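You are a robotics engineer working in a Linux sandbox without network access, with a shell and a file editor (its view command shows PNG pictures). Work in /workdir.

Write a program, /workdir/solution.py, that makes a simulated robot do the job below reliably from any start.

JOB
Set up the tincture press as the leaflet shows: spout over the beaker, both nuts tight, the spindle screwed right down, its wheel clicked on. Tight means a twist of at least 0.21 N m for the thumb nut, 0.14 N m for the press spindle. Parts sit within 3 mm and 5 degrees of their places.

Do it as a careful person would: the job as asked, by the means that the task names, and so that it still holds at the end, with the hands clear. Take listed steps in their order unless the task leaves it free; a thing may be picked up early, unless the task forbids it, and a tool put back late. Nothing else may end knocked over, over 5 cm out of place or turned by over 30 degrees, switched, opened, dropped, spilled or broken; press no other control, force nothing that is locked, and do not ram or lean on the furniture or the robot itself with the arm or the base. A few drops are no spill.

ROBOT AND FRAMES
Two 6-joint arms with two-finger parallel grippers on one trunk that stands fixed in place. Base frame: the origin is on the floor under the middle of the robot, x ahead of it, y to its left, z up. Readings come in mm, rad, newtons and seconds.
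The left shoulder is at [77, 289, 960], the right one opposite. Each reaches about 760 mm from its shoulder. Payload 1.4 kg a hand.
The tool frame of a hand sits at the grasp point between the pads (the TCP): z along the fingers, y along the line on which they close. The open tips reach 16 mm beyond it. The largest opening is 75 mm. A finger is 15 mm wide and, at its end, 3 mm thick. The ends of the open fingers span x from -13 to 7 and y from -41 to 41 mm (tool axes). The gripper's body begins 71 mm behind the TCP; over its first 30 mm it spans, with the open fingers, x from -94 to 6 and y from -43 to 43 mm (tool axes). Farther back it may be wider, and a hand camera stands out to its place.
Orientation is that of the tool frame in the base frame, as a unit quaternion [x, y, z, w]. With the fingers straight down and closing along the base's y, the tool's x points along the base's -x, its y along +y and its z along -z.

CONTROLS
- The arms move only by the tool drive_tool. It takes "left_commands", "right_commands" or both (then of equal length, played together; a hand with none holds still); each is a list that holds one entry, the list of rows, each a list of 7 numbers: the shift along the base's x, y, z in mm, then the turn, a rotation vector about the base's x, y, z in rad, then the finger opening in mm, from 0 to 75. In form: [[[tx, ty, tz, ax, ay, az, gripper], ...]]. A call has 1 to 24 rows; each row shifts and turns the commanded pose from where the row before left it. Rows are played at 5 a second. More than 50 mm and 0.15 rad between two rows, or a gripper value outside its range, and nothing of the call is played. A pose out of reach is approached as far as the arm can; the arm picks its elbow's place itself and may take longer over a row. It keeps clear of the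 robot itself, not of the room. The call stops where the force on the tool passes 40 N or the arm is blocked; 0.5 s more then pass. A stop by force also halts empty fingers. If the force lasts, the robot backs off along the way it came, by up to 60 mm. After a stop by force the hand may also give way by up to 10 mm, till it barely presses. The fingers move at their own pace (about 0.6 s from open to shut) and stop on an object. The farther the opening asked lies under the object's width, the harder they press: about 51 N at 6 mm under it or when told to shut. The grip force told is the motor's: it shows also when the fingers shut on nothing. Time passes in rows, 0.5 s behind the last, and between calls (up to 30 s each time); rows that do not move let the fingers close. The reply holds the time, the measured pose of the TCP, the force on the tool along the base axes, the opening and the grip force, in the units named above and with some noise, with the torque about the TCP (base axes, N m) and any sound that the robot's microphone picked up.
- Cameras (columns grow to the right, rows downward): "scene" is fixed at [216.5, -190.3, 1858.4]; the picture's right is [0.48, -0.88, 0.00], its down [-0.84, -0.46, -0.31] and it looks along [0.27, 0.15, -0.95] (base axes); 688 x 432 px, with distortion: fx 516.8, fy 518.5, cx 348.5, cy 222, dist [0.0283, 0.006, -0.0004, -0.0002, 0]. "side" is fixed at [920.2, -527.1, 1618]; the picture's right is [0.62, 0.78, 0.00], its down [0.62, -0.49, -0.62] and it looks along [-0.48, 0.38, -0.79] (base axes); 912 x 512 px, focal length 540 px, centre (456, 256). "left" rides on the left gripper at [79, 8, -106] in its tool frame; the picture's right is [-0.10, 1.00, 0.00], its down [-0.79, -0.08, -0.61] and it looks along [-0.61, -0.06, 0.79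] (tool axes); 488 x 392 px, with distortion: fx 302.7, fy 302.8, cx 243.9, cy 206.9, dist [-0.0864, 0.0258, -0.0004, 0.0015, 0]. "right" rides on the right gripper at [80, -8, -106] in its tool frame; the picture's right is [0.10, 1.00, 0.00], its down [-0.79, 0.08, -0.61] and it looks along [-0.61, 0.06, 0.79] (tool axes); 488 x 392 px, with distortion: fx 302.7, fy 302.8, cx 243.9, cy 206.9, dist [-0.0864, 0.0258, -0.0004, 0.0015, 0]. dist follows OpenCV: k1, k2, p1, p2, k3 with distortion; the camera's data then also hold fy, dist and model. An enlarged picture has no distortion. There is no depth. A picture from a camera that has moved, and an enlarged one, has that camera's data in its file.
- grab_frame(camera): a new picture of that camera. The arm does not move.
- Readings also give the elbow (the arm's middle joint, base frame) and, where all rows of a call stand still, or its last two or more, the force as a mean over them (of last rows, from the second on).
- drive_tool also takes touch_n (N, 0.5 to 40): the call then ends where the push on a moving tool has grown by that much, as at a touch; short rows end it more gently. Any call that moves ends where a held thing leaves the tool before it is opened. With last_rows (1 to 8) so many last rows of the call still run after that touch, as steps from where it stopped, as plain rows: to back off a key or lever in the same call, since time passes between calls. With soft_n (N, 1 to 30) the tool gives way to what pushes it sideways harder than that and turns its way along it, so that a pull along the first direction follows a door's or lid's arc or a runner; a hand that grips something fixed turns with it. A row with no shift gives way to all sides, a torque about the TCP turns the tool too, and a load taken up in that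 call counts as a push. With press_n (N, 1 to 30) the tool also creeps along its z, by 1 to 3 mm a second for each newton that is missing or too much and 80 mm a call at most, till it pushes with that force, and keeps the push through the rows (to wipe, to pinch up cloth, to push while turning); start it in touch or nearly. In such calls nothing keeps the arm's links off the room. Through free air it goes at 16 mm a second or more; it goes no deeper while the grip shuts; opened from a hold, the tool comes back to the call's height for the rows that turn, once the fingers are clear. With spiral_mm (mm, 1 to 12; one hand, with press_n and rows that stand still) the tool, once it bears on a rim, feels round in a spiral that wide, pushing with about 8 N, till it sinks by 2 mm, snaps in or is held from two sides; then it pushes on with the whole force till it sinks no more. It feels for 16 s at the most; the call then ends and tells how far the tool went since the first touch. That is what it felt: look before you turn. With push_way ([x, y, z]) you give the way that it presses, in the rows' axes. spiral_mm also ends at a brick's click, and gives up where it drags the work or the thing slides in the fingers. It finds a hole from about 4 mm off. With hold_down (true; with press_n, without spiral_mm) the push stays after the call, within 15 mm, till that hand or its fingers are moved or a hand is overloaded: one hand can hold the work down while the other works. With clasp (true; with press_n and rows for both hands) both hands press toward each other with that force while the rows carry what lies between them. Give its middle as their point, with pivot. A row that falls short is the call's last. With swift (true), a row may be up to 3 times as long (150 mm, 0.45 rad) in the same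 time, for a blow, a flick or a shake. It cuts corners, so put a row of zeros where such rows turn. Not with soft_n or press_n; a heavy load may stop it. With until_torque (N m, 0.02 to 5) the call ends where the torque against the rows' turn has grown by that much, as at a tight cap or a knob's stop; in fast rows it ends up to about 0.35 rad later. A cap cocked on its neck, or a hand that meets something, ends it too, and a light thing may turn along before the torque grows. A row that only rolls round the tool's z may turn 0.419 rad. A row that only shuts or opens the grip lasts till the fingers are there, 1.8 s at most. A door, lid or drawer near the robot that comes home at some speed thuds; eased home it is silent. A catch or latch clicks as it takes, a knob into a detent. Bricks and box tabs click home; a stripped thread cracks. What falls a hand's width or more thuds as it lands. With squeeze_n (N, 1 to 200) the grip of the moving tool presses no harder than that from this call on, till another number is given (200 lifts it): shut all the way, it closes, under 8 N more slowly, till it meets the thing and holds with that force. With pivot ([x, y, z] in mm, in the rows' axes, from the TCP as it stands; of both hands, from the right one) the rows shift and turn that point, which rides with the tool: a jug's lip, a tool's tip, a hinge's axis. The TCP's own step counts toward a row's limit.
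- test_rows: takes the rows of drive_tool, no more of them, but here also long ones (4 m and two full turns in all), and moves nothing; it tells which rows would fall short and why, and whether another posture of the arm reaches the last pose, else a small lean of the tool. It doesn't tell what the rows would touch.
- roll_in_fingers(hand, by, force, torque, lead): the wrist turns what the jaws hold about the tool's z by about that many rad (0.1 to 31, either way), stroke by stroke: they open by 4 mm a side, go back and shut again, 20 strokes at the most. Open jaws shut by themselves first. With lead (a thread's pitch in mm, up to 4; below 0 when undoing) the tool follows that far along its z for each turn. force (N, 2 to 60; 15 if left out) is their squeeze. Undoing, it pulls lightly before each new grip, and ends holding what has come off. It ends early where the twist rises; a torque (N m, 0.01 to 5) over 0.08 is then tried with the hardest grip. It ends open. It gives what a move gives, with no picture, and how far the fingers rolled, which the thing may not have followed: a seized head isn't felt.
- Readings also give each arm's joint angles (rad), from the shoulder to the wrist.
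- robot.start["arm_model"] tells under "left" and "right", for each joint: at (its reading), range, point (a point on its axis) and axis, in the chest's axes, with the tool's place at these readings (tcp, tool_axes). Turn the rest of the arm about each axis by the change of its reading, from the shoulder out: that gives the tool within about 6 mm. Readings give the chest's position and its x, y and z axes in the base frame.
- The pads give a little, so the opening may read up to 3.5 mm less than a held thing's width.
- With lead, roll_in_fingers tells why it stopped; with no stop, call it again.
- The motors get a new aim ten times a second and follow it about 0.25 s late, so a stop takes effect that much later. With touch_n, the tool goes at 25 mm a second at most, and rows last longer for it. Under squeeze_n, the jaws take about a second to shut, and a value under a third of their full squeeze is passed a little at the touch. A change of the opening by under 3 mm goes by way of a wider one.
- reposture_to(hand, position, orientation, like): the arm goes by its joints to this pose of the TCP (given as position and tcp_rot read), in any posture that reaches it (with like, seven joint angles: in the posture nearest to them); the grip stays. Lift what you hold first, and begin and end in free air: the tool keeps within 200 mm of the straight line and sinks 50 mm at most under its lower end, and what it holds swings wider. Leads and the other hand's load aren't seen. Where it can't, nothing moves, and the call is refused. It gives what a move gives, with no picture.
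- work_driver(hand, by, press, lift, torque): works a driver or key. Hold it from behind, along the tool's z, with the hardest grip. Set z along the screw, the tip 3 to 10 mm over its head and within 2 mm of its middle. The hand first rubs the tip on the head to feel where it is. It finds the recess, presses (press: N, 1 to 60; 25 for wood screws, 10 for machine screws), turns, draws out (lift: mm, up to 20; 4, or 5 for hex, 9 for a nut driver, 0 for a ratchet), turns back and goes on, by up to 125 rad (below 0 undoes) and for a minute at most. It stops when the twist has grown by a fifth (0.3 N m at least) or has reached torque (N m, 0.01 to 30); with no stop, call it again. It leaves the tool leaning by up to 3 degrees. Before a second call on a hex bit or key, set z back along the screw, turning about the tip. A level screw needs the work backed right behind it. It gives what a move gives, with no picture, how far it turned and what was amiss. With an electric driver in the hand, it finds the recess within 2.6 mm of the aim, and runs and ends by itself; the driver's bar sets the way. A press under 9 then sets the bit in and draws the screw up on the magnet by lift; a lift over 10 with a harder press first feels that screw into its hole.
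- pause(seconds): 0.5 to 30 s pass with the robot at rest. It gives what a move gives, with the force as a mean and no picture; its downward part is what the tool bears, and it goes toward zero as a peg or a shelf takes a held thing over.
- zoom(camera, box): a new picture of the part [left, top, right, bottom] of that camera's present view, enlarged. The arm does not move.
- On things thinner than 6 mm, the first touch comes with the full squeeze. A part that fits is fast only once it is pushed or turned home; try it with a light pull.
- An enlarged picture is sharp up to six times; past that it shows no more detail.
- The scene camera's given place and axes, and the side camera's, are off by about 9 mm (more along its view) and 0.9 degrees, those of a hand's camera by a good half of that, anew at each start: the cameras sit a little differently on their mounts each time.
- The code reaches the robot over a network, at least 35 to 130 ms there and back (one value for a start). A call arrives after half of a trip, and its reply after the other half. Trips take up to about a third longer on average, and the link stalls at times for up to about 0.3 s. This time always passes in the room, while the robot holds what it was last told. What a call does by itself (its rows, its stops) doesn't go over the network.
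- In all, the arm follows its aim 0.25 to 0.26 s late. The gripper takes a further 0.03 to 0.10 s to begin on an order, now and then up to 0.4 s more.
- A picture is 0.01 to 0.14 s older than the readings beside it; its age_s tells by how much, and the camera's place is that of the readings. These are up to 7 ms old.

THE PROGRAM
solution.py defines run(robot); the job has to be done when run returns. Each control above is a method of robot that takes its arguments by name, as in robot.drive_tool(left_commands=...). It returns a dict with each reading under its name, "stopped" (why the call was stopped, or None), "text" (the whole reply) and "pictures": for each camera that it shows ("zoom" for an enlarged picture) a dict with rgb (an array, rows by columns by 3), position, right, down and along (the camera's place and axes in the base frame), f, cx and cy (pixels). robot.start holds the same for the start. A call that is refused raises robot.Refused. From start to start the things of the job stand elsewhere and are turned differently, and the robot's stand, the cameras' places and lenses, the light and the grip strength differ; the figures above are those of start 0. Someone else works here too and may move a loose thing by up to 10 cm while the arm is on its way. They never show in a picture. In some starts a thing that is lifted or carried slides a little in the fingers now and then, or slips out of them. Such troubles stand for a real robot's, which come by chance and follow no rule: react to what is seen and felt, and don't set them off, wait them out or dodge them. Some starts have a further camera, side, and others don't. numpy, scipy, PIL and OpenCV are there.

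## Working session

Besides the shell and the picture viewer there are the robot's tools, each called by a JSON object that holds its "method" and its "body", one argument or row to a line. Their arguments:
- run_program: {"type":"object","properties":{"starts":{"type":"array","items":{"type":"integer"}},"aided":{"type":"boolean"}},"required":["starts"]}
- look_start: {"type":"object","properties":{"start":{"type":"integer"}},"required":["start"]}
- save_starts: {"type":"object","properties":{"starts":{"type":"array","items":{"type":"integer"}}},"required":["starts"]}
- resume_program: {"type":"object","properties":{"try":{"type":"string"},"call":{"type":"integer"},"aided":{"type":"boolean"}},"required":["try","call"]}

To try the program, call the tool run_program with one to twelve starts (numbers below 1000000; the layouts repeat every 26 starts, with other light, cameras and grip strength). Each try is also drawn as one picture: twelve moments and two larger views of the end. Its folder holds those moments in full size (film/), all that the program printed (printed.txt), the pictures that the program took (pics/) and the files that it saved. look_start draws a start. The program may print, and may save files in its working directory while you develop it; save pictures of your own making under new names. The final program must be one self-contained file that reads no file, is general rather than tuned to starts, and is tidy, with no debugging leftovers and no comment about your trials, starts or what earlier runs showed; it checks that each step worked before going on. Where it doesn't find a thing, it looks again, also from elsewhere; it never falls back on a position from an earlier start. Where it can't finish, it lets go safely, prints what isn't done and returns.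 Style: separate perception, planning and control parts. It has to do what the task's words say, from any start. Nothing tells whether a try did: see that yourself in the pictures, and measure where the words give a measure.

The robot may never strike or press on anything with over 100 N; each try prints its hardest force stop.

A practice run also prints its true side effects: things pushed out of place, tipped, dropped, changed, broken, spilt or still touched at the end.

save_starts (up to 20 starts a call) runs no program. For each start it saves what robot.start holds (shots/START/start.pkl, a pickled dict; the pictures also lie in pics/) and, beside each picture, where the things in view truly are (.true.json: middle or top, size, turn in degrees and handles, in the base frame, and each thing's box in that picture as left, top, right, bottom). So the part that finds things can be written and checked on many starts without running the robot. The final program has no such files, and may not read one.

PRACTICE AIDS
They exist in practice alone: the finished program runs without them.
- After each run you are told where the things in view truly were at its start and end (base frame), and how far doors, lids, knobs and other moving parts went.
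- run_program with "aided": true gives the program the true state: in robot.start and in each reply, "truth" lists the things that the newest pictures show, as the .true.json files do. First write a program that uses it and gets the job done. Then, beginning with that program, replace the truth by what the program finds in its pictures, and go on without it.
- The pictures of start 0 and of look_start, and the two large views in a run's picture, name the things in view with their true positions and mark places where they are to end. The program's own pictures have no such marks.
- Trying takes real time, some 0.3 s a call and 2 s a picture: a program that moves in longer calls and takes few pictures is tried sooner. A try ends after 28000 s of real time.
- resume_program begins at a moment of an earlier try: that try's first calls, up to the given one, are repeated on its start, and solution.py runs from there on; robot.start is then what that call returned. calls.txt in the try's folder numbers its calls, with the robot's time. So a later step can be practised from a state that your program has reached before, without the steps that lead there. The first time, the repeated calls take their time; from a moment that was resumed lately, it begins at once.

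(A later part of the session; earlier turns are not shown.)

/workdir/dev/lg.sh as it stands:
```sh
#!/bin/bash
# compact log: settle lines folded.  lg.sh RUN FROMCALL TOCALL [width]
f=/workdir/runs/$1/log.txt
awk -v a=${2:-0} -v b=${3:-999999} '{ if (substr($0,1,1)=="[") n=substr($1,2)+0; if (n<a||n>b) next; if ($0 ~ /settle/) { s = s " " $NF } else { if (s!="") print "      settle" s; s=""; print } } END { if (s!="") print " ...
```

View /workdir/runs/040_start135/film.png

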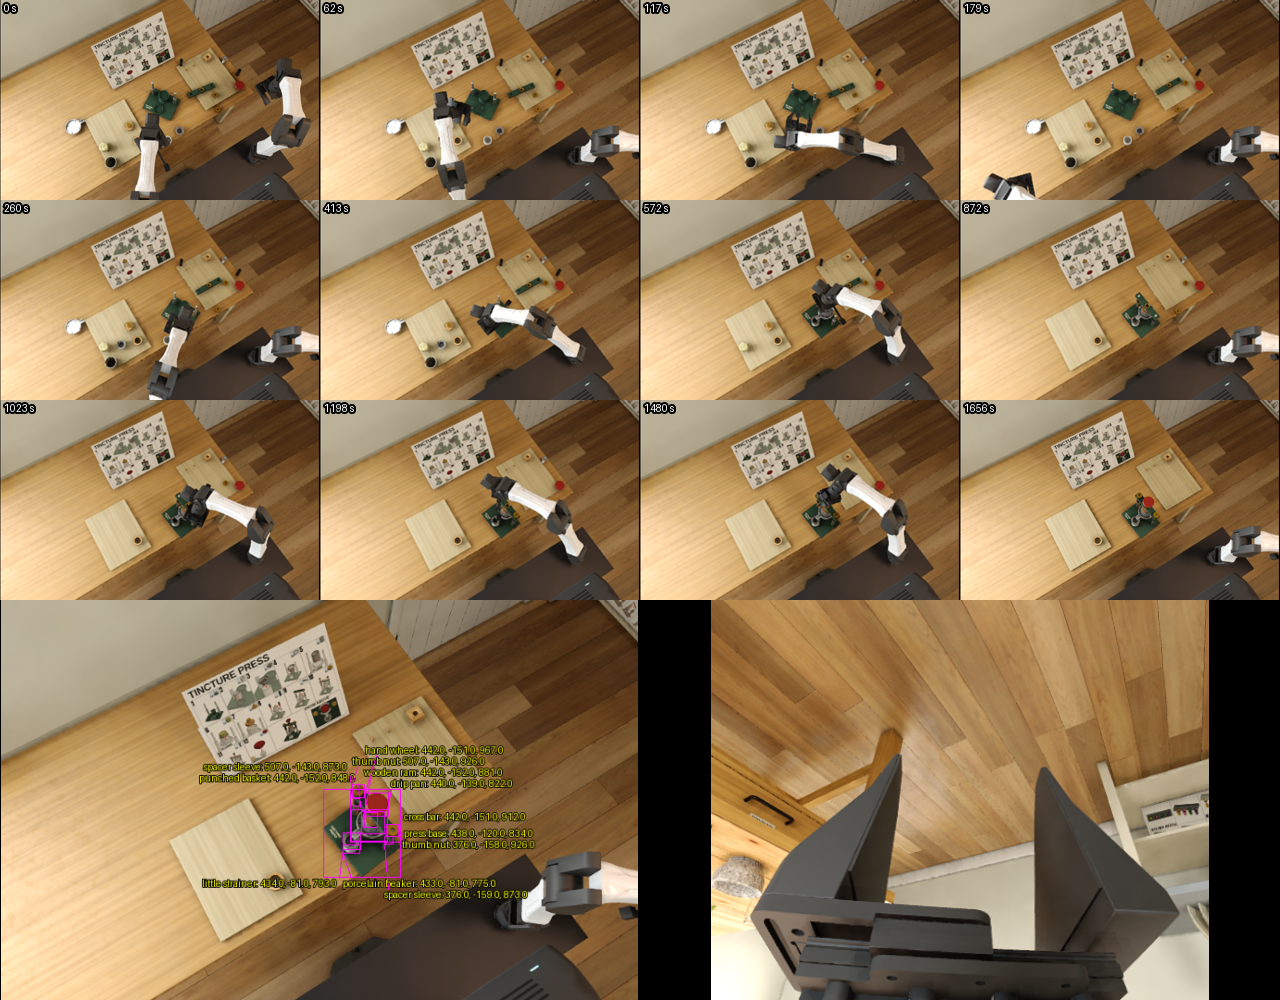

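```bash
cd /workdir && cat src/80_skills.py
```

```text
# ======================================================================================
# Control: the skills
# ======================================================================================

SQUEEZE = {'beaker': 25, 'strainer': 18, 'pan': 45, 'basket': 25, 'pouch': 20, 'ram': 30, 'sleeve': 30, 'bar': 50,
           'nut': 45, 'spindle': 45, 'wheel': 60}
SHARP_EDGED = 'beaker', 'basket', 'ram', 'sleeve', 'bar'
RUNNING_SQUEEZE, FULL_SQUEEZE, WRIST_FRICTION = 12, 200, 0.09


def sits(step, off, held=False):
    """Whether a part with this turn and shift from its seat is in it; one that is still held is judged harder."""
    tilt, yaw = norm(off[:2]), 0.0 if SHAPES[step.kind].symmetric else abs(off[2])
    play = 6.0 if step.kind == 'pouch' else 4.5 if step.kind == 'strainer' and held else 3.2
    play = 2.6 if step.kind in ('strainer', 'basket') and not held else play
    rise = 3.0 if step.torque else np.clip(0.4 * step.entry, 2.0 if held else 2.8, 5.0)
    slant = 0.16 if step.kind == 'pouch' else 0.07 if held else 0.085
    return tilt < slant and yaw < 0.055 and norm(off[3:5]) < play and off[5] < rise


class Skills(Room):
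    """Taking, putting, screwing and dragging, each guided by the hand's camera."""

    # ---- taking

    def inspect(self, arm, part):
        """Measures a loose part from close by; one that is not there is forgotten."""
        picture = arm.picture(part.middle, part.shape.radius + 30)
        if self.perched(part):
            thing = locate_placed(picture, part, self.press)[1]
        else:
            thing = locate(picture, part, self.others(part), 24)[1]
        score = conviction(picture, thing, neighbours(part, self.others(part)))
        if score < 0.45 and upright(part):
            propped = locate_propped(picture, part, self.others(part), 24)
            score, thing = propped if propped[0] > score + 0.15 else (score, thing)
        D.p('inspect', part.kind, score, 'shift', thing.middle - part.middle, 'at', thing.middle, 'lean', np.degrees(lean(thing.pose)), D.true(thing), D.pic(part.kind, picture, [thing], self.others(part))) #DBG
        if score < (0.33 if part.kind in SHARP_EDGED else 0.19):
            self.forget(part)
            raise Setback(f'the {part.kind} is not where it was')
        part.pose = thing.pose

    def take(self, side, part, pick):
        arm, things, perched = self.use(side), self.obstacles(part), self.perched(part)
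        arm.tried = pick.grip
        D.p('take', part.kind, side, 'cost', pick.cost, 'tilt', np.degrees(np.arctan2(pick.grip.tools[0, 2, 0], -pick.grip.tools[0, 2, 2])), 'open', pick.opening, 'back', pick.back) #DBG
        for _ in range(3):
            self.travel(arm, arm.joints(shift(*pick.back) @ part.pose @ pick.tool), pick.opening)
            self.inspect(arm, part)
            pick = best_pick(arm.model, part, pick.grip, things, arm.tool)
            if pick is None:
                raise Setback(f'the {part.kind} cannot be taken as planned')
            tool = part.pose @ pick.tool
            if norm(arm.error(shift(*pick.back) @ tool, (0, 0, 0)) * [100, 100, 100, 1, 1, 1]) < 25:
                break
        arm.opening = pick.opening
        arm.follow(arm.joints(np.array([shift(*pick.back * share) @ tool for share in (0.9, 0.6, 0.3, 0)])), 14.0)
        pose, score = locate_held(self.close_up(arm, part), part, arm.tool, self.press[1:])
        D.p('between', score, as_vector(inverse(part.pose) @ pose) * MM) #DBG
        if score < 0.2:
            raise Setback(f'the {part.kind} is not between the fingers')
        part.pose = pose
        arm.settle(pose @ pick.tool, (0, 0, 10), np.array([20, 20, 20, 0.8, 0.8, 0.8]), 1.0)
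        held = inverse(arm.tool) @ pose
        arm.set_fingers(0, squeeze_n=SQUEEZE[part.kind])
        D.p('width', arm.width, pick.grip.width) #DBG
        if abs(arm.width + 1 - pick.grip.width) > 5:
            arm.set_fingers(pick.opening)
            arm.back_off()
            if not perched:
                self.forget(part)
            raise Setback(f'the fingers missed the {part.kind}')
        self.things.remove(part)
        arm.load, arm.grip = Thing(part.kind, shift(y=-place(held @ pick.tool)[1]) @ held), pick.grip
        if perched and self.holds_fast(arm):
            self.placed = self.let_go(arm, arm.held.pose)
            raise Setback(f'the {part.kind} is stuck on the press')
        arm.move(shift(*pick.back * 0.7) @ arm.tool)
        self.check_load(arm, self.close_up(arm, arm.held), loose=pick.grip.cost > 6)
        return arm

    @staticmethod
    def close_up(arm, part):
        return arm.picture(part.middle, max(part.shape.radius + 12, 42))

    def check_load(self, arm, picture, loose=False):
        """Measures how the held part lies in the fingers."""
        pose, score = locate_held(picture, arm.held, arm.tool, self.press[1:], loose)
        if score < 0.3 and not loose:
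            return self.check_load(arm, picture, loose=True)
        D.p('load', score, as_vector(shift(z=-8) @ inverse(arm.tool) @ pose @ inverse(arm.load.pose) @ shift(z=8)) * MM, 'w', arm.width, D.pic('load', picture, [Thing(arm.load.kind, pose)], self.press[1:])) #DBG
        if arm.width < arm.grip.width - 8 or (score < 0.2 and arm.grip.width < 8):
            kind, arm.load = arm.load.kind, None
            raise Setback(f'the {kind} is no longer held')
        arm.load.pose = inverse(arm.tool) @ pose

    # ---- putting

    def let_go(self, arm, pose):
        """Opens the fingers as far as they have room; returns the part, which now has this pose."""
        part, arm.load = Thing(arm.load.kind, pose), None
        self.things.append(part)
        arm.relax()
        arm.set_fingers(arm.grip.width + RELEASE_SPARE)
        if arm.width < arm.opening - 4:
            D.p('HEMMED', arm.width, arm.opening) #DBG
            arm.set_fingers(arm.width - 1)
        return part

    def set_down(self, arm, pose):
        """Puts the load on the table."""
        kind, hold = arm.load.kind, inverse(arm.load.pose)
        cost, pose = best_put(arm.model, kind, hold, arm.grip.width, pose, 18, self.obstacles(), False)
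        if cost == np.inf:
            raise Setback(f'the {kind} cannot be put down as it is held')
        self.come_down_to(arm, shift(z=18) @ pose @ hold)
        self.check_load(arm, self.close_up(arm, arm.held))
        arm.move(shift(z=-3) @ pose @ inverse(arm.load.pose), 6.0)
        D.p('down', arm.held.middle, as_vector(inverse(pose) @ arm.held.pose) * MM) #DBG
        if norm(place(arm.held.pose) - place(pose)) > 10:
            arm.back_off()
            raise Setback(f'the {kind} does not get down to the table')
        self.let_go(arm, rest(arm.held, self.things, tipping=False))
        arm.back_off()

    def transfer(self, part, way):
        D.p('transfer', part.kind, 'to', place(way.end), 'lean', np.degrees(lean(way.end))) #DBG
        part.pose = way.start
        arm = self.take(way.side, part, way.pick)
        self.set_down(arm, way.end)
        arm.tried = None

    def clear_away(self, part, allowed):
        """Moves a part to one of the allowed spots."""
        takers = cheapest_first((grip.cost + tilt_cost(grip.tools[0]), side, grip)
                                for side in self.arms for grip in grips(part.kind))
        things = self.obstacles(part)
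        way = plan_regrasp(self.models, part, takers, things, allowed) or plan_righting(self.models, part, things)
        if not way:
            raise Setback(f'the {part.kind} cannot be moved out of the way')
        self.transfer(part, way)

    # ---- fitting

    def sight_press(self, arm, pictures, pose, hiders):
        """Where a pose on the press lies for this arm, going by its pictures (the last one a wide one)."""
        found = []
        for reach in (12, 5, 0, 25):
            move = slide_search(pictures[-1], self.press, reach, hiders, level=False)[0]
            more, score = fit(pictures, moved(self.press, move), pose, [0.008] * 3 + [2.5] * 3, hiders)
            found.append((score, more @ move))
            if score > 0.5:
                break
        score, move = best_of(found)
        D.p('press', score, len(found), 'drift', as_vector(inverse(pose) @ move @ pose) * MM, [D.pic('press', p, moved(self.press, move) + hiders) for p in pictures]) #DBG
        if score < 0.28:
            raise Setback('the press is not as expected')
        return move @ pose

    def sight_seat(self, arm, pose, loose=False):
        """Measures the load and the press in the same pictures; returns the pose on the press as this arm has it."""
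        close = arm.picture(arm.held.middle - 8 * UP, max(arm.load.shape.radius + 20, 45))
        self.check_load(arm, close, loose)
        return self.sight_press(arm, [close, arm.picture(arm.held.middle, 500)], pose, [arm.held])

    def sight_placed(self, arm, pose):
        """Measures the placed part; returns its turn and shift from a pose, and that pose as this arm has it."""
        part = self.placed
        close = arm.picture(part.middle, max(part.shape.radius + 20, 45))
        seat = self.sight_press(arm, [close, arm.picture(part.middle, 500)], pose, [part])
        drift = seat @ inverse(pose)
        score, thing = locate_placed(close, Thing(part.kind, drift @ part.pose), moved(self.press, drift))
        D.p('placed', score, as_vector(inverse(seat) @ thing.pose) * MM, D.true(thing), D.pic('placed', close, [thing], moved(self.press, drift))) #DBG
        if score < 0.25:
            self.things.remove(part)
            self.placed = None
            raise Setback(f'the {part.kind} is not on the press')
        part.pose = inverse(drift) @ thing.pose
        return as_vector(inverse(seat) @ thing.pose), seat

    @staticmethod
    def offset(arm, seat):
        """Turn and shift of the load from its seat."""
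        return as_vector(inverse(seat) @ arm.held.pose)

    def enter(self, arm, step, seat, aside):
        """Lines the load up just over where it engages, aside mm off along the view; lowers it if that worked."""
        foot, view = place(arm.load.pose), (arm.tool @ arm.model.mount)[:3, 2] * [1, 1, 0]
        goal = shift(*(step.entry * UP + aside * view / (norm(view) + 0.05))) @ seat @ inverse(arm.load.pose)
        q = arm.joints(goal)
        high = abs(place(goal, foot)[2] - SHOULDER_HEIGHT) < 110
        hover = arm.model.tool(q - arm.shoulder_step(q, foot, 4)) if high else shift(z=4) @ goal
        arm.move(hover, 6.0)
        arm.settle(hover, foot, np.array([25, 25, 80 if step.kind in ('bar', 'pan') else 5, 1, 1, 0.4]), 0.65)
        D.p('hover', self.offset(arm, seat) * MM) #DBG
        if norm(arm.error(hover, foot) * [40, 40, 15, 1, 1, 0.6]) > 4.5:
            return False
        if high:
            arm.sink(foot, self.offset(arm, seat)[5] - step.entry + 6)
        else:
            arm.move(shift(z=-6) @ goal, 6.0)
        D.p('entered', self.offset(arm, seat) * MM) #DBG
        return True

    def lower(self, arm, seat, height, wiggles):
        """Brings the load down to a height over its seat, wiggling it where it catches; tells whether it got there."""
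        for attempt in range(wiggles + 1):
            arm.move(shift(z=height or -3) @ seat @ inverse(arm.load.pose), 7.0)
            reached = self.offset(arm, seat)[5]
            D.p('lowered', self.offset(arm, seat) * MM, arm.force) #DBG
            if reached < height + 2.2:
                return True
            if attempt < wiggles:
                goal = shift(z=max(reached - 7, height - 4)) @ seat @ inverse(arm.load.pose)
                arm.wiggle(goal, place(seat), 2.0 + attempt, 0.015 * (not arm.load.shape.symmetric))
                D.p('wiggled', self.offset(arm, seat) * MM) #DBG
        return False

    def tries_to_enter(self, arm, step, pose):
        """Brings the load to the mouth of its seat again and again; each time gives the seat as this arm has it."""
        for attempt, aside in enumerate((0, 0, 0.9, -0.9, 1.8, -1.8)):
            seat = self.sight_seat(arm, pose, loose=attempt > 0)
            if self.enter(arm, step, seat, aside):
                yield seat
            arm.move(shift(z=step.entry + HOVER - self.offset(arm, seat)[5]) @ arm.tool, 8.0)
        raise Setback(f'the {step.kind} does not go in')

    def insert(self, arm, step, pose):
        """Puts the load into its seat."""
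        for attempt, seat in enumerate(self.tries_to_enter(arm, step, pose)):
            if step.kind in ('sleeve', 'bar') and self.offset(arm, seat)[5] > step.entry - 2.5:
                self.feel_in(arm, seat)
            if (self.offset(arm, seat)[5] < step.entry - 2
                    or attempt and self.lower(arm, seat, max(step.entry - 7, 0), 1)):
                self.lower(arm, seat, step.release, 3)
            seat = self.sight_seat(arm, pose, loose=True)
            D.p('inserted', self.offset(arm, seat) * MM) #DBG
            if sits(step, self.offset(arm, shift(z=step.release) @ seat), held=True):
                return self.centre(arm, step, pose, seat)

    def centre(self, arm, step, pose, seat):
        """Eases a load that has play in its seat to the middle of that, just off its floor."""
        twist = 0 if arm.load.shape.symmetric else 35
        for attempt in range(3 * (step.kind not in ('sleeve', 'bar'))):
            if norm(self.offset(arm, seat) * [0, 0, twist, 1, 1, 0]) < 0.9 + 0.3 * attempt:
                return
            goal = shift(z=step.release + 1.2) @ seat @ inverse(arm.load.pose)
            arm.settle(goal, place(arm.load.pose), np.array([20, 20, 3 + twist, 1, 1, 0.6]), 0.55)
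            seat = self.sight_seat(arm, pose)
            D.p('centred', self.offset(arm, seat) * MM) #DBG

    def feel_in(self, arm, seat):
        """Feels round for the mouth of the seat, if the load is near enough to find it."""
        if norm(self.offset(arm, seat)[3:5]) < 4:
            arm.press(6, spiral_mm=4)
            D.p('felt', self.offset(arm, seat) * MM, D.true(arm.held)) #DBG

    @staticmethod
    def holds_fast(arm):
        """Whether the load stays where it is under a light pull."""
        start, way = arm.tool, arm.line(shift(z=10) @ arm.tool)
        if place(arm.model.tool(way[-1]))[2] < place(start)[2] + 7:
            return False
        with suppress(Blocked):
            arm.follow(way, 6.0)
        rise = place(arm.tool)[2] - place(start)[2]
        D.p('pull', rise, arm.force) #DBG
        if rise < 5:
            arm.move(start, 6.0)
        return rise < 5

    # ---- screwing

    @staticmethod
    def turn(arm, start, hold, angle, lead, torque):
        """Turns a part clockwise from a pose, sinking by lead for each rad; tells whether it stayed under a torque."""
        angles = np.linspace(0, angle, 1 + int(np.ceil(angle / 0.143)))[1:]
        tools = start @ shift(z=-lead * angles) @ spin('z', -angles) @ hold
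        free = arm.run(arm.joints(tools), until_torque=torque)
        D.p('stroke', free, as_vector(inverse(tools[-1]) @ arm.tool) * MM, arm.force, 'Mz %.2f' % arm.moment[2], 'lag6 %.1f' % ((arm.aim - arm.read)[5] * 1e3), arm.width) #DBG
        return free

    def start_thread(self, arm, step, pose, stroke):
        """Sets the load on its thread and gives it a first turn; returns its height over its seat."""
        for seat in self.tries_to_enter(arm, step, pose):
            if norm(self.offset(arm, seat)[3:5]) > 1.2:
                self.feel_in(arm, seat)
            off = self.offset(arm, self.sight_seat(arm, pose, loose=True))
            D.p('on thread', off * MM) #DBG
            if sits(step, off - [0, 0, 0, 0, 0, step.entry - 2], held=True):
                hold = inverse(arm.load.pose)
                with suppress(Blocked):
                    self.turn(arm, shift(z=off[5] - 3) @ seat, hold, stroke, step.pitch / (2 * np.pi), 0.25)
                if self.holds_fast(arm):
                    return off[5] - step.pitch * stroke / (2 * np.pi)
                arm.move(shift(z=8) @ arm.tool)
                self.travel(arm, arm.joints(shift(z=step.entry + HOVER) @ pose @ hold))

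    @staticmethod
    def tighten(arm, axis, torque):
        """Turns on in small steps till the twist is well over a torque; returns the twist that was reached."""
        start, twists = arm.tool, [0.0]
        for angle in np.arange(1, 25) * 0.025:
            arm.run(arm.joints(np.array([turned_about(axis, -angle * UP) @ start] * 3)))
            twists.append(arm.moment[2] - WRIST_FRICTION)
            if min(twists[-2:]) > 1.4 * torque or twists[-1] > 2.3 * torque:
                break
        D.p('tighten', np.array(twists[1:]) * 100, 'turned %.0f' % (-as_vector(arm.tool @ inverse(start))[2] * 1e3), arm.force, 'lag6 %.1f' % ((arm.aim - arm.read)[5] * 1e3)) #DBG
        arm.relax()
        return np.mean(twists[-2:])

    def screw_down(self, arm, step, grip, pose, stroke):
        """Runs the placed part down in strokes with a light grip till it is snug, then tightens it with a hard one."""
        part, hold, lead = self.placed, grip.tools[0], step.pitch / (2 * np.pi)
        off, seat = self.sight_placed(arm, pose)
        height, snug, twist = off[5], False, 0.0
        arm.move(shift(z=height) @ seat @ hold, 12.0)
        for _ in range(int(1.3 * step.entry / (lead * stroke)) + 8):
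            guess = Thing(part.kind, shift(z=height) @ seat)
            picture = self.close_up(arm, guess)
            score, thing = locate_placed(picture, guess, self.press[1:], 5)
            off = as_vector(inverse(seat) @ thing.pose)
            D.p('  seen', score, off * MM, 'height', height, D.true(thing), D.pic('screw', picture, [thing], self.press[1:])) #DBG
            if score < 0.2:
                raise Setback(f'the {part.kind} is not on its thread')
            seat, height = seat @ shift(*off[3:5] / 3), (height + off[5]) / 2
            part.pose = shift(z=height) @ pose
            arm.settle(shift(z=height) @ seat @ hold, (0, 0, 10), np.array([15, 15, 2, 0.7, 0.7, 0.7]), 1.2, 2)
            arm.set_fingers(0, squeeze_n=FULL_SQUEEZE if snug else RUNNING_SQUEEZE)
            if abs(arm.width + 1 - grip.width) > 5:
                raise Setback(f'the fingers missed the {part.kind}')
            if snug:
                twist = self.tighten(arm, place(seat), step.torque)
                snug = twist > step.torque / 2
            else:
                snug = not self.turn(arm, shift(z=height - 0.5) @ seat, hold, stroke, lead, 0.15)
            arm.set_fingers(grip.width + 16)
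            if twist > 1.4 * step.torque:
                return
            turned = (0.5 - heading(inverse(seat) @ arm.tool @ inverse(hold))) % (2 * np.pi) - 0.5
            height -= lead * turned
            back = np.linspace(turned, 0, 1 + int(np.ceil(abs(turned) / 0.4)))
            arm.run(arm.joints(shift(z=height) @ seat @ spin('z', -np.r_[back, 0]) @ hold), swift=True)
        raise Setback(f'the {part.kind} does not get tight')

    def click_on(self, arm, step, pose):
        """Pushes the wheel onto the spindle till it is heard to snap in, or holds under a pull."""
        arm.sounds.clear()
        for seat in self.tries_to_enter(arm, step, pose):
            if self.offset(arm, seat)[5] > step.entry - 3.5:
                self.feel_in(arm, seat)
            else:
                self.lower(arm, seat, 0, 0)
            for force in (10, 18):
                if self.offset(arm, seat)[5] < step.entry - 4 and not arm.heard('snap'):
                    arm.press(force)
            D.p('wheel', arm.sounds, self.offset(arm, seat) * MM, D.true(arm.held)) #DBG
            if arm.heard('snap') or (self.offset(arm, seat)[5] < 3 and self.holds_fast(arm)):
                return

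    # ---- dragging

    def drag(self, pull):
        """Takes the base by a post and pulls it over the table."""
        arm = self.use(pull.side)
        D.p('drag', pull.side, pull.way, 'from', place(self.base.pose), np.degrees(heading(self.base.pose)), 'to', place(pull.end), np.degrees(heading(pull.end))) #DBG
        self.travel(arm, arm.joints(shift(*pull.back) @ pull.tool), POST_OPENING)
        tool = self.sight_press(arm, [arm.picture(place(pull.tool), 500)], pull.tool, [])
        arm.move(tool, 12.0)
        arm.set_fingers(0, squeeze_n=40)
        D.p('post width', arm.width) #DBG
        try:
            if abs(arm.width - 17) > 5:
                raise Setback('the fingers missed the post')
            goal, lead = shift(*pull.way) @ tool, 20 * pull.way / norm(pull.way) + 7 * UP
            for _ in range(4):
                arm.move(shift(*lead) @ goal, 8.0)
                D.p('dragged', place(arm.tool) - place(goal), arm.force, lead) #DBG
                short = (place(goal) - place(arm.tool)) * [1, 1, 0]
                if short @ pull.way < 12 * norm(pull.way):
                    break
                lead += short * min(0.8, 30 / norm(short)) + np.clip(arm.force[2] + 6, -4, 8) * UP
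        except Blocked:
            pass
        finally:
            arm.relax()
            self.shift_press(trail(self.base.pose, pull.post, (place(arm.tool) - place(tool)) * [1, 1, 0])[-1]
                             @ inverse(self.base.pose))
            arm.set_fingers(POST_OPENING)
            with suppress(Setback):
                arm.move(shift(*pull.back) @ arm.tool)
```

```bash
cd /workdir && cat src/90_job.py; cat dev/judge.py | head -30; grep -a -i snap runs/040_start13[68]/log.txt | cut -c1-200
```

```text
# ======================================================================================
# Control: the job
# ======================================================================================

class Job(Skills):
    """Goes through the leaflet's steps; after a setback it puts things in order, looks round and tries again."""

    def __init__(self, robot):
        super().__init__(robot)
        self.done, self.failed_pulls, self.seat_in_doubt = [], [], False

    def work(self):
        self.survey()
        self.calibrate_arms()
        if self.missing():
            self.search()
        D.save(self, 'surveyed') #DBG
        with suppress(Setback):
            self.persist(None, self.bring_base_near)
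        D.save(self, 'base') #DBG
        for step in STEPS:
            self.persist(step, partial(self.do, step))
            self.done.append(step)
            self.seat_in_doubt = False
            for arm in self.arms.values():
                arm.tried = None
            D.step_done(self, step) #DBG

    def persist(self, step, action):
        for attempts_left in range(11, -1, -1):
            try:
                return action()
            except Setback as setback:
                D.p('SETBACK', setback) #DBG
                if not attempts_left or (self.vain_searches > 3 and step and step.kind in self.missing()):
                    raise
                for arm in self.arms.values():
                    arm.model.failed.append(arm.tried)
                    arm.tried = None
                with suppress(Setback):
                    self.recover(step)

    def recover(self, step):
        """Empties the hands and looks round; a part that was taken and is not found may have fallen into its seat."""
        self.free_hands()
        self.search()
        if step and step.kind in self.missing() and self.placed is None and self.seat_in_doubt:
            self.placed = Thing(step.kind, shift(z=step.entry * bool(step.torque)) @ self.seat(step))
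            self.things.append(self.placed)
            self.seat_in_doubt = not any(part.kind == step.kind for part in self.loose)

    def free_hands(self):
        for arm in self.arms.values():
            for attempt in range(4):
                if arm.load:
                    with suppress(Setback):
                        self.put_aside(arm, 3 * attempt)
            if arm.load:
                self.let_go(arm, arm.held.pose)
            if arm.opening < 5:
                arm.set_fingers(arm.width + 16)
            if arm_clearance(arm.model, arm.q, self.obstacles(), arm.opening) < 15:
                arm.back_off()

    def put_aside(self, arm, skipped):
        """Lifts the load clear of the press and sets it down, skipping so many places; one that holds fast is left."""
        foot = place(inverse(self.base.pose) @ arm.held.pose)
        if (abs(foot[:2]) < (88, 69)).all() and foot[2] < STEPS[-1].seat[2, 3] + 2 * HOVER:
            if self.holds_fast(arm):
                self.placed = self.let_go(arm, arm.held.pose)
                return
            mouth = max(step.seat[2, 3] + step.entry for step in STEPS if step.kind == arm.load.kind)
            if foot[2] < mouth:
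                arm.move(shift(z=mouth + HOVER - place(inverse(self.base.pose) @ arm.held.pose)[2]) @ arm.tool, 8.0)
        self.check_load(arm, self.close_up(arm, arm.held), loose=True)
        part, things = arm.held, self.obstacles()
        for angle, (_, spot) in itertools.product(np.radians(RESTS[part.kind]), itertools.islice(
                handy_places(self.models, [arm.side], part, things), skipped, 40)):
            poses = spot @ resting_poses(part.kind, angle, yaws(12)) if angle else [spot]
            for pose in poses:
                if best_put(arm.model, part.kind, inverse(arm.load.pose), arm.grip.width, pose, 20, things)[0] < np.inf:
                    return self.set_down(arm, pose)

    def bring_base_near(self):
        """Drags the base to where the arms can work on it at ease."""
        for _ in range(12):
            before = awkwardness(self.models, self.base.pose)
            if before < 1.0 + 0.5 * len(self.failed_pulls):
                return
            pull = plan_pull(self.models, self.base, self.obstacles(), self.loose, self.failed_pulls)
            if pull is None:
                return
            for part in pull.blockers:
                self.clear_away(part, partial(clear_of_plate, pull.poses, part.shape.spread + 45))
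            if not pull.blockers:
                self.drag(pull)
                self.search(press_moved=True)
                if awkwardness(self.models, self.base.pose) > 0.85 * before:
                    self.failed_pulls.append(pull)

    def seat(self, step):
        return self.base.pose @ step.seat

    def part_for(self, step):
        if not any(part.kind == step.kind for part in self.loose):
            raise Setback(f'the {step.kind} is not in sight')
        return min((part for part in self.loose if part.kind == step.kind),
                   key=lambda part: norm(part.middle - place(self.seat(step))) + 500 * (not upright(part)))

    def fetch(self, step):
        """Takes a part in a grip that can do the step, first setting it down elsewhere or making room if need be."""
        for _ in range(6):
            part = self.part_for(step)
            things = self.obstacles(part)
            finishers = finishing_grips(self.models, step, self.seat(step), things)
            direct = cheapest_pick(self.models, part, finishers, things)
            if direct:
                return self.take(direct[1], part, direct[2])
            way = plan_regrasp(self.models, part, finishers, things) or plan_righting(self.models, part, things)
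            if way:
                self.transfer(part, way)
            else:
                self.make_room(part.middle if finishers else place(self.seat(step)), part)
        raise Setback(f'there is no way to take the {step.kind}')

    def make_room(self, point, part):
        """Moves away the loose part nearest to a point where the hand has no room."""
        near = [other for other in self.loose if other is not part and norm((other.middle - point)[:2]) < 150]
        if not near:
            self.forget(part)
            raise Setback(f'the {part.kind} is out of reach')
        self.clear_away(min(near, key=lambda other: norm(other.middle - point)),
                        lambda spots: norm((spots - point)[:, :2], axis=1) > 170)

    def put_on(self, step):
        """Fetches a part and lets it go in its seat, or started on its thread."""
        arm = self.fetch(step)
        hold, self.seat_in_doubt = inverse(arm.load.pose), True
        cost, pose, stroke = put_at(arm.model, step, self.seat(step), hold, arm.grip.width, self.obstacles(), False)
        D.p('bring', cost, stroke) #DBG
        if cost == np.inf:
            raise Setback(f'the {step.kind} cannot be put on as it is held')
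        self.come_down_to(arm, shift(z=step.entry + HOVER) @ pose @ hold)
        height = 0.0
        if step.torque:
            height = self.start_thread(arm, step, pose, stroke)
        elif step.kind == 'wheel':
            self.click_on(arm, step, pose)
        else:
            self.insert(arm, step, pose)
        self.placed = self.let_go(arm, shift(z=height) @ pose)
        arm.back_off()
        return arm, pose

    def return_to(self, step):
        """Brings an open hand over the placed part: (arm, grip, pose of the seated part, stroke's angle)."""
        things = self.obstacles(self.placed)
        finishers = finishing_grips(self.models, step, self.seat(step), things)
        if not finishers:
            raise Setback(f'the {step.kind} cannot be reached on the press')
        _, side, grip = finishers[0]
        arm = self.use(side)
        arm.tried = grip
        _, pose, stroke = put_at(arm.model, step, self.seat(step), grip.tools[0], grip.width, things)
        height = place(self.placed.pose)[2] - place(pose)[2]
        tool = shift(z=max(height + 24, step.entry)) @ pose @ grip.tools[0]
        self.travel(arm, arm.joints(tool), grip.width + 16)
        return arm, grip, pose, stroke

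    def do(self, step):
        fresh = self.placed is None
        if fresh:
            arm, pose = self.put_on(step)
        if step.torque or not fresh:
            arm, grip, pose, stroke = self.return_to(step)
        if step.torque:
            self.screw_down(arm, step, grip, pose, stroke)
            arm.back_off()
        if not sits(step, self.sight_placed(arm, pose)[0]):
            if not (fresh or step.torque or step.kind == 'wheel'):
                self.placed = None
            raise Setback(f'the {step.kind} does not sit right')
        self.placed.pose = pose
        self.press.append(self.placed)
        self.placed = None

    def finish(self):
        """Leaves the hands empty and clear, and tells what is not done."""
        with suppress(Setback):
            self.free_hands()
        for arm in self.arms.values():
            with suppress(Setback):
                self.swing(arm)
        undone = [step.name for step in STEPS if step not in self.done]
        print('Not done: ' + ', '.join(undone) if undone else 'The press is set up.')


def run(robot):
    job = Job(robot)
    try:
        job.work()
    except Setback as setback:
        print(f'Giving up: {setback}.')
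    finally:
        job.finish()
# offsets of the parts from their places, by the last truth seen: judge.py 'runs/028*'
from ld import *
exec(open('/workdir/dev/hcommon.py').read().split('def from_truth')[0])
def offsets(truths):
    base=[t for t in truths if t['name']=='press base'][-1]; B=on_table(*base['centre'][:2],np.radians(base['yaw'])); out={}
    for t in truths:
        k=KIND.get(t['name'])
        if k in RESTS:
            p=shift(*t['centre'][:2],t['foot_top_z'][0])@spin('z',np.radians(t['yaw']))@shift(y=12.3*(k=='pan')); l=inverse(B)@p
            s=min((s for s in STEPS if s.kind==k),key=lambda s:norm(place(l)-place(s.seat))); d=place(l)-place(s.seat)
            if norm(d)<25: out[s.name]=(k,d,np.degrees(heading(l)),t['tilt'])
    return out
if __name__=='__main__':
  for r in sorted(glob.glob(sys.argv[1])):
    if not os.path.exists(r+'/pics.pkl'): continue
    T=[t for d in pics(r) for t in d['truth'] or []]
    if not T: continue
    o=offsets(T); print(r[5:],' '.join('%s %.1f%s'%(k[:4],norm(d[:2]),('/z%.0f'%d[2] if abs(d[2])>1.5 else '')+('/y%.0f'%y if k=='pan' else '')+('/t%d'%t if t>1 else '')) for k,d,y,t in (o[s.name] for s in STEPS if s.name in o)))
runs/040_start136/log.txt:[909 t1493 r2821] pressed [ 0.2  0.7 -1. ] the left tool went since the first touch: [-0.2, -0.1, -0.8] | heard: snap | stopped in row 8 (left hand): it sank and bears again,
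runs/040_start136/log.txt:[910 t1494 r2823] wheel ['heard: snap'] [  6.8  -8.  -13.4  -0.3   1.3   0.3] 
runs/040_start138/log.txt:[808 t1320 r2458] pressed [-0.5 -1.1  0.6] the right tool went since the first touch: [-1.1, -0.5, -9.4] | heard: snap | stopped in row 12 (right hand): it sank and bears aga
runs/040_start138/log.txt:[809 t1321 r2460] wheel ['heard: snap'] [  9.9  -5.3 -30.9  -1.3   0.8   0.5] 
```

```bash
cd /workdir && dev/lg.sh 040_start131 600 790 170 | grep -v settle | head -150
```

```text
[601 t971] stroke True [-6.1 -16.6 -19.6 0.6 1. -1.] [5.9 -4.9 2.] Mz 0.22 lag6 -15.2 29.00
[604 t974] seen 0.60 [2.1 1.5 0. 0.1 -0.1 1.1] height 0.69 #194
[608 t983] STOP drive_tool stopped in row 12 (left hand): the held thing left the tool; the commanded pose is now the measured one
[608 t983] TROUBLE stopped in row 12 (left hand): the held thing left the tool; the commanded pose is now the measured one
[609 t984] reset aim True [-0.3 0.7 -0.6 -0.3 0.1 -0.]
[609 t984] stroke False [-58.1 -70.3 -1723.4 2.4 21. 1.2] [0.1 0.4 -0.3] Mz -0.02 lag6 0.0 0.10
[612 t986] seen 0.61 [2.7 -1.7 -0. 0.3 -0.3 0.9] height 0.54 #195
[623 t999] tighten [10. 10. 23. 22. 24. 24. 29. 30. 40.] turned 178 [-5.2 3.3 -0.1] lag6 -48.3
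[628 t1002] press 0.64 1 drift [9.6 2.6 -5.8 -0.5 0.4 0.9] ['#196', '#197']
[628 t1002] placed 0.55 [-3.3 -2.8 -0.1 0.2 0.7 -0.2] #198
[628 t1002] DONE second nut tight want [330.4 108.2 925.6]
[628 t1002] CHECKPOINT nut 628 cpu 94
[629 t1008] take spindle right cost 1.05 tilt -30.00 open 45.40 back [0. 0. 45.]
[630 t1008] reset aim True [0. 0. 0. 0. 0. 0.]
[633 t1015] inspect spindle 0.46 shift [-6.6 -0.7 -3.] at [536. -427.8 778.7] lean 0.78 #199
[635 t1016] between 0.56 [3.1 9.3 0.9 -2.5 1.4 2.]
[638 t1020] width 26.80 27.40
[639 t1021] pull 4.43 [-1.7 -0.2 -5.1]
[642 t1024] CHECKPOINT setback 642 cpu 94
[642 t1024] SETBACK the spindle is stuck on the press
[653 t1030] check wheel 0.43 [0.3 -0.1 -0.1]
[653 t1030] check press 0.64 [0.7 -1.6 1.2 0.2 0.2 0.8] #200
[654 t1033] reset aim True [1.8 0.2 0.1 -0.1 0.1 1.]
[658 t1039] press 0.59 1 drift [6. 0.6 -1.9 0.4 1.1 0.7] ['#201', '#202']
[658 t1039] placed 0.00 [-6.4 -2.2 -767.4 -185. -473.8 -150.3] #203
[658 t1039] CHECKPOINT setback 658 cpu 96
[658 t1039] SETBACK the spindle is not on the press
[669 t1046] check wheel 0.43 [0.3 -0. -0.1]
[669 t1046] check press 0.64 [0.7 -1.6 1.1 0.2 0.2 0.8] #204
[669 t1046] found spindle 0.56 [541.8 -426.9 781.7] 0.28 True
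[669 t1046] missing [] #205
[669 t1046] take spindle right cost 1.01 tilt -15.00 open 45.40 back [0. 0. 45.]
[670 t1049] reset aim True [-0.2 0. 0. 0. 0.1 2.]
[673 t1057] rest 0.97 [-0.2 0.3 0.2 0.1 0.1 1.]
[674 t1057] inspect spindle 0.60 shift [-7.6 0.3 -1.1] at [534.2 -426.6 780.6] lean 0.27 #206
[676 t1059] between 0.51 [1.9 -5.9 -0.2 -0.2 -0.1 0.1]
[678 t1061] width 27.00 27.40
[679 t1062] pull 4.05 [-1.7 0.8 -4.]
[682 t1064] CHECKPOINT setback 682 cpu 99
[682 t1064] SETBACK the spindle is stuck on the press
[693 t1071] check wheel 0.44 [0.3 -0.1 -0.1]
[693 t1071] check press 0.64 [0.7 -1.6 1.2 0.2 0.2 0.8] #207
[694 t1074] reset aim True [1.5 0. 0. 0. 2.3 1.9]
[698 t1080] press 0.60 1 drift [6.2 2.4 -1.8 0.4 1.2 1.] ['#208', '#209']
[698 t1080] placed 0.00 [2. -2.2 -638. -121.1 -492.9 -150.9] #210
[698 t1080] CHECKPOINT setback 698 cpu 101
[698 t1080] SETBACK the spindle is not on the press
[709 t1087] check wheel 0.43 [0.3 -0.1 -0.1]
[709 t1087] check press 0.64 [0.7 -1.6 1.1 0.2 0.2 0.8] #211
[709 t1087] found spindle 0.55 [542.4 -426.7 781.7] 0.27 True
[709 t1087] missing [] #212
[709 t1087] take spindle right cost 1.06 tilt -30.00 open 45.40 back [0. 0. 45.]
[710 t1091] reset aim True [1.5 0.2 0.2 -0. 0.3 1.9]
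[713 t1098] inspect spindle 0.44 shift [-6.6 -1. -3.5] at [535.7 -427.7 778.2] lean 0.70 #213
[715 t1100] between 0.56 [2. 8.1 -0.2 -2.3 1.3 2.5]
[719 t1104] width 26.80 27.40
[720 t1105] pull 4.89 [-3.2 0.3 -2.5]
[723 t1107] CHECKPOINT setback 723 cpu 105
[723 t1107] SETBACK the spindle is stuck on the press
[734 t1114] check wheel 0.42 [0.3 -0. -0.]
[734 t1114] check press 0.65 [0.7 -1.6 1.2 0.2 0.2 0.8] #214
[735 t1117] reset aim True [-0.2 0.3 0.1 -0.1 0.1 -0.]
[739 t1123] press 0.58 1 drift [5.7 0.7 -1.6 0.2 1. 0.7] ['#215', '#216']
[739 t1123] placed 0.00 [-3.1 7.4 -762.7 -184.4 -473. -147.2] #217
[739 t1123] CHECKPOINT setback 739 cpu 107
[739 t1123] SETBACK the spindle is not on the press
[750 t1130] check wheel 0.42 [0.3 -0. -0.]
[750 t1130] check press 0.64 [0.7 -1.6 1.2 0.2 0.2 0.8] #218
[750 t1130] found spindle 0.59 [540. -425. 781.7] 0.30 True
[750 t1130] missing [] #219
[750 t1130] take spindle right cost 1.06 tilt -15.00 open 45.40 back [0. 0. 45.]
[751 t1134] reset aim True [0.3 0.6 -0.8 0.5 -0.2 0.]
[753 t1140] rest 0.98 [0.5 3.4 -4.2 -0.8 -1.5 -0.1]
[754 t1141] rest 0.98 [0. 0.6 -1.2 0.5 -0. -0.1]
[755 t1141] inspect spindle 0.58 shift [-7.8 0.7 0.1] at [532.2 -424.2 781.8] lean 0.36 #220
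[757 t1143] between 0.54 [-0.5 -10.1 -0.1 0.4 -0.4 -0.9]
[759 t1146] width 27.20 27.40
[761 t1147] load 0.55 [-20. -14.4 5.1 -0.8 0. -0.6] w 27.20 #221
[761 t1147] bring 11.75 1.70
[764 t1157] rest 0.87 [0.5 0.1 -0.1 -0.2 0.6 -0.1]
[765 t1157] load 0.50 [22.5 2.7 -5.7 -0.1 -0.1 0.3] w 27.20 #222
[766 t1157] press 0.57 1 drift [-5.4 -3.1 -0.7 -0.2 -0.7 0.4] ['#223', '#224']
[768 t1160] rest 0.89 [-0.1 0.5 -0. 0.3 0. 0.]
[770 t1162] rest 0.90 [0.1 4.9 -3.7 4.3 1.9 -0.1]
[771 t1163] rest 0.90 [0.1 0.1 -0.1 -0.2 -0. -0.]
[773 t1165] rest 0.90 [0.1 -0.3 -0.2 0. -0. 2.]
[773 t1165] hover [-6.3 3.2 22.8 -0.1 -0.7 26.8]
[775 t1168] rest 0.90 [0. 5.1 0. 2.3 2. -0.1]
[776 t1168] rest 0.90 [0. 0. 0. 0. 0. 0.]
[776 t1168] entered [16.7 -7.4 22. -0.1 0.9 16.2]
[777 t1168] load 0.47 [20.1 6. -5.2 0.6 -0. -0.4] w 27.10 #225
[778 t1168] press 0.57 1 drift [-4.7 -2.9 -1.3 -0.6 -0.3 0.6] ['#226', '#227']
[778 t1168] on thread [10.3 13.3 22.9 -1.2 0.8 16.3]
[779 t1173] stroke True [5.9 -7.3 -8.1 -1. -2.1 -2.4] [-6.4 -5.5 -2.6] Mz 0.08 lag6 14.9 27.10
[780 t1174] pull 0.92 [-6. -5.2 -7.]
[785 t1179] rest 0.81 [0.2 -0.3 -0.2 -0. -0.1 0.]
[788 t1188] reset aim True [-0.5 1. -0.6 0.5 -0.4 0.1]
```

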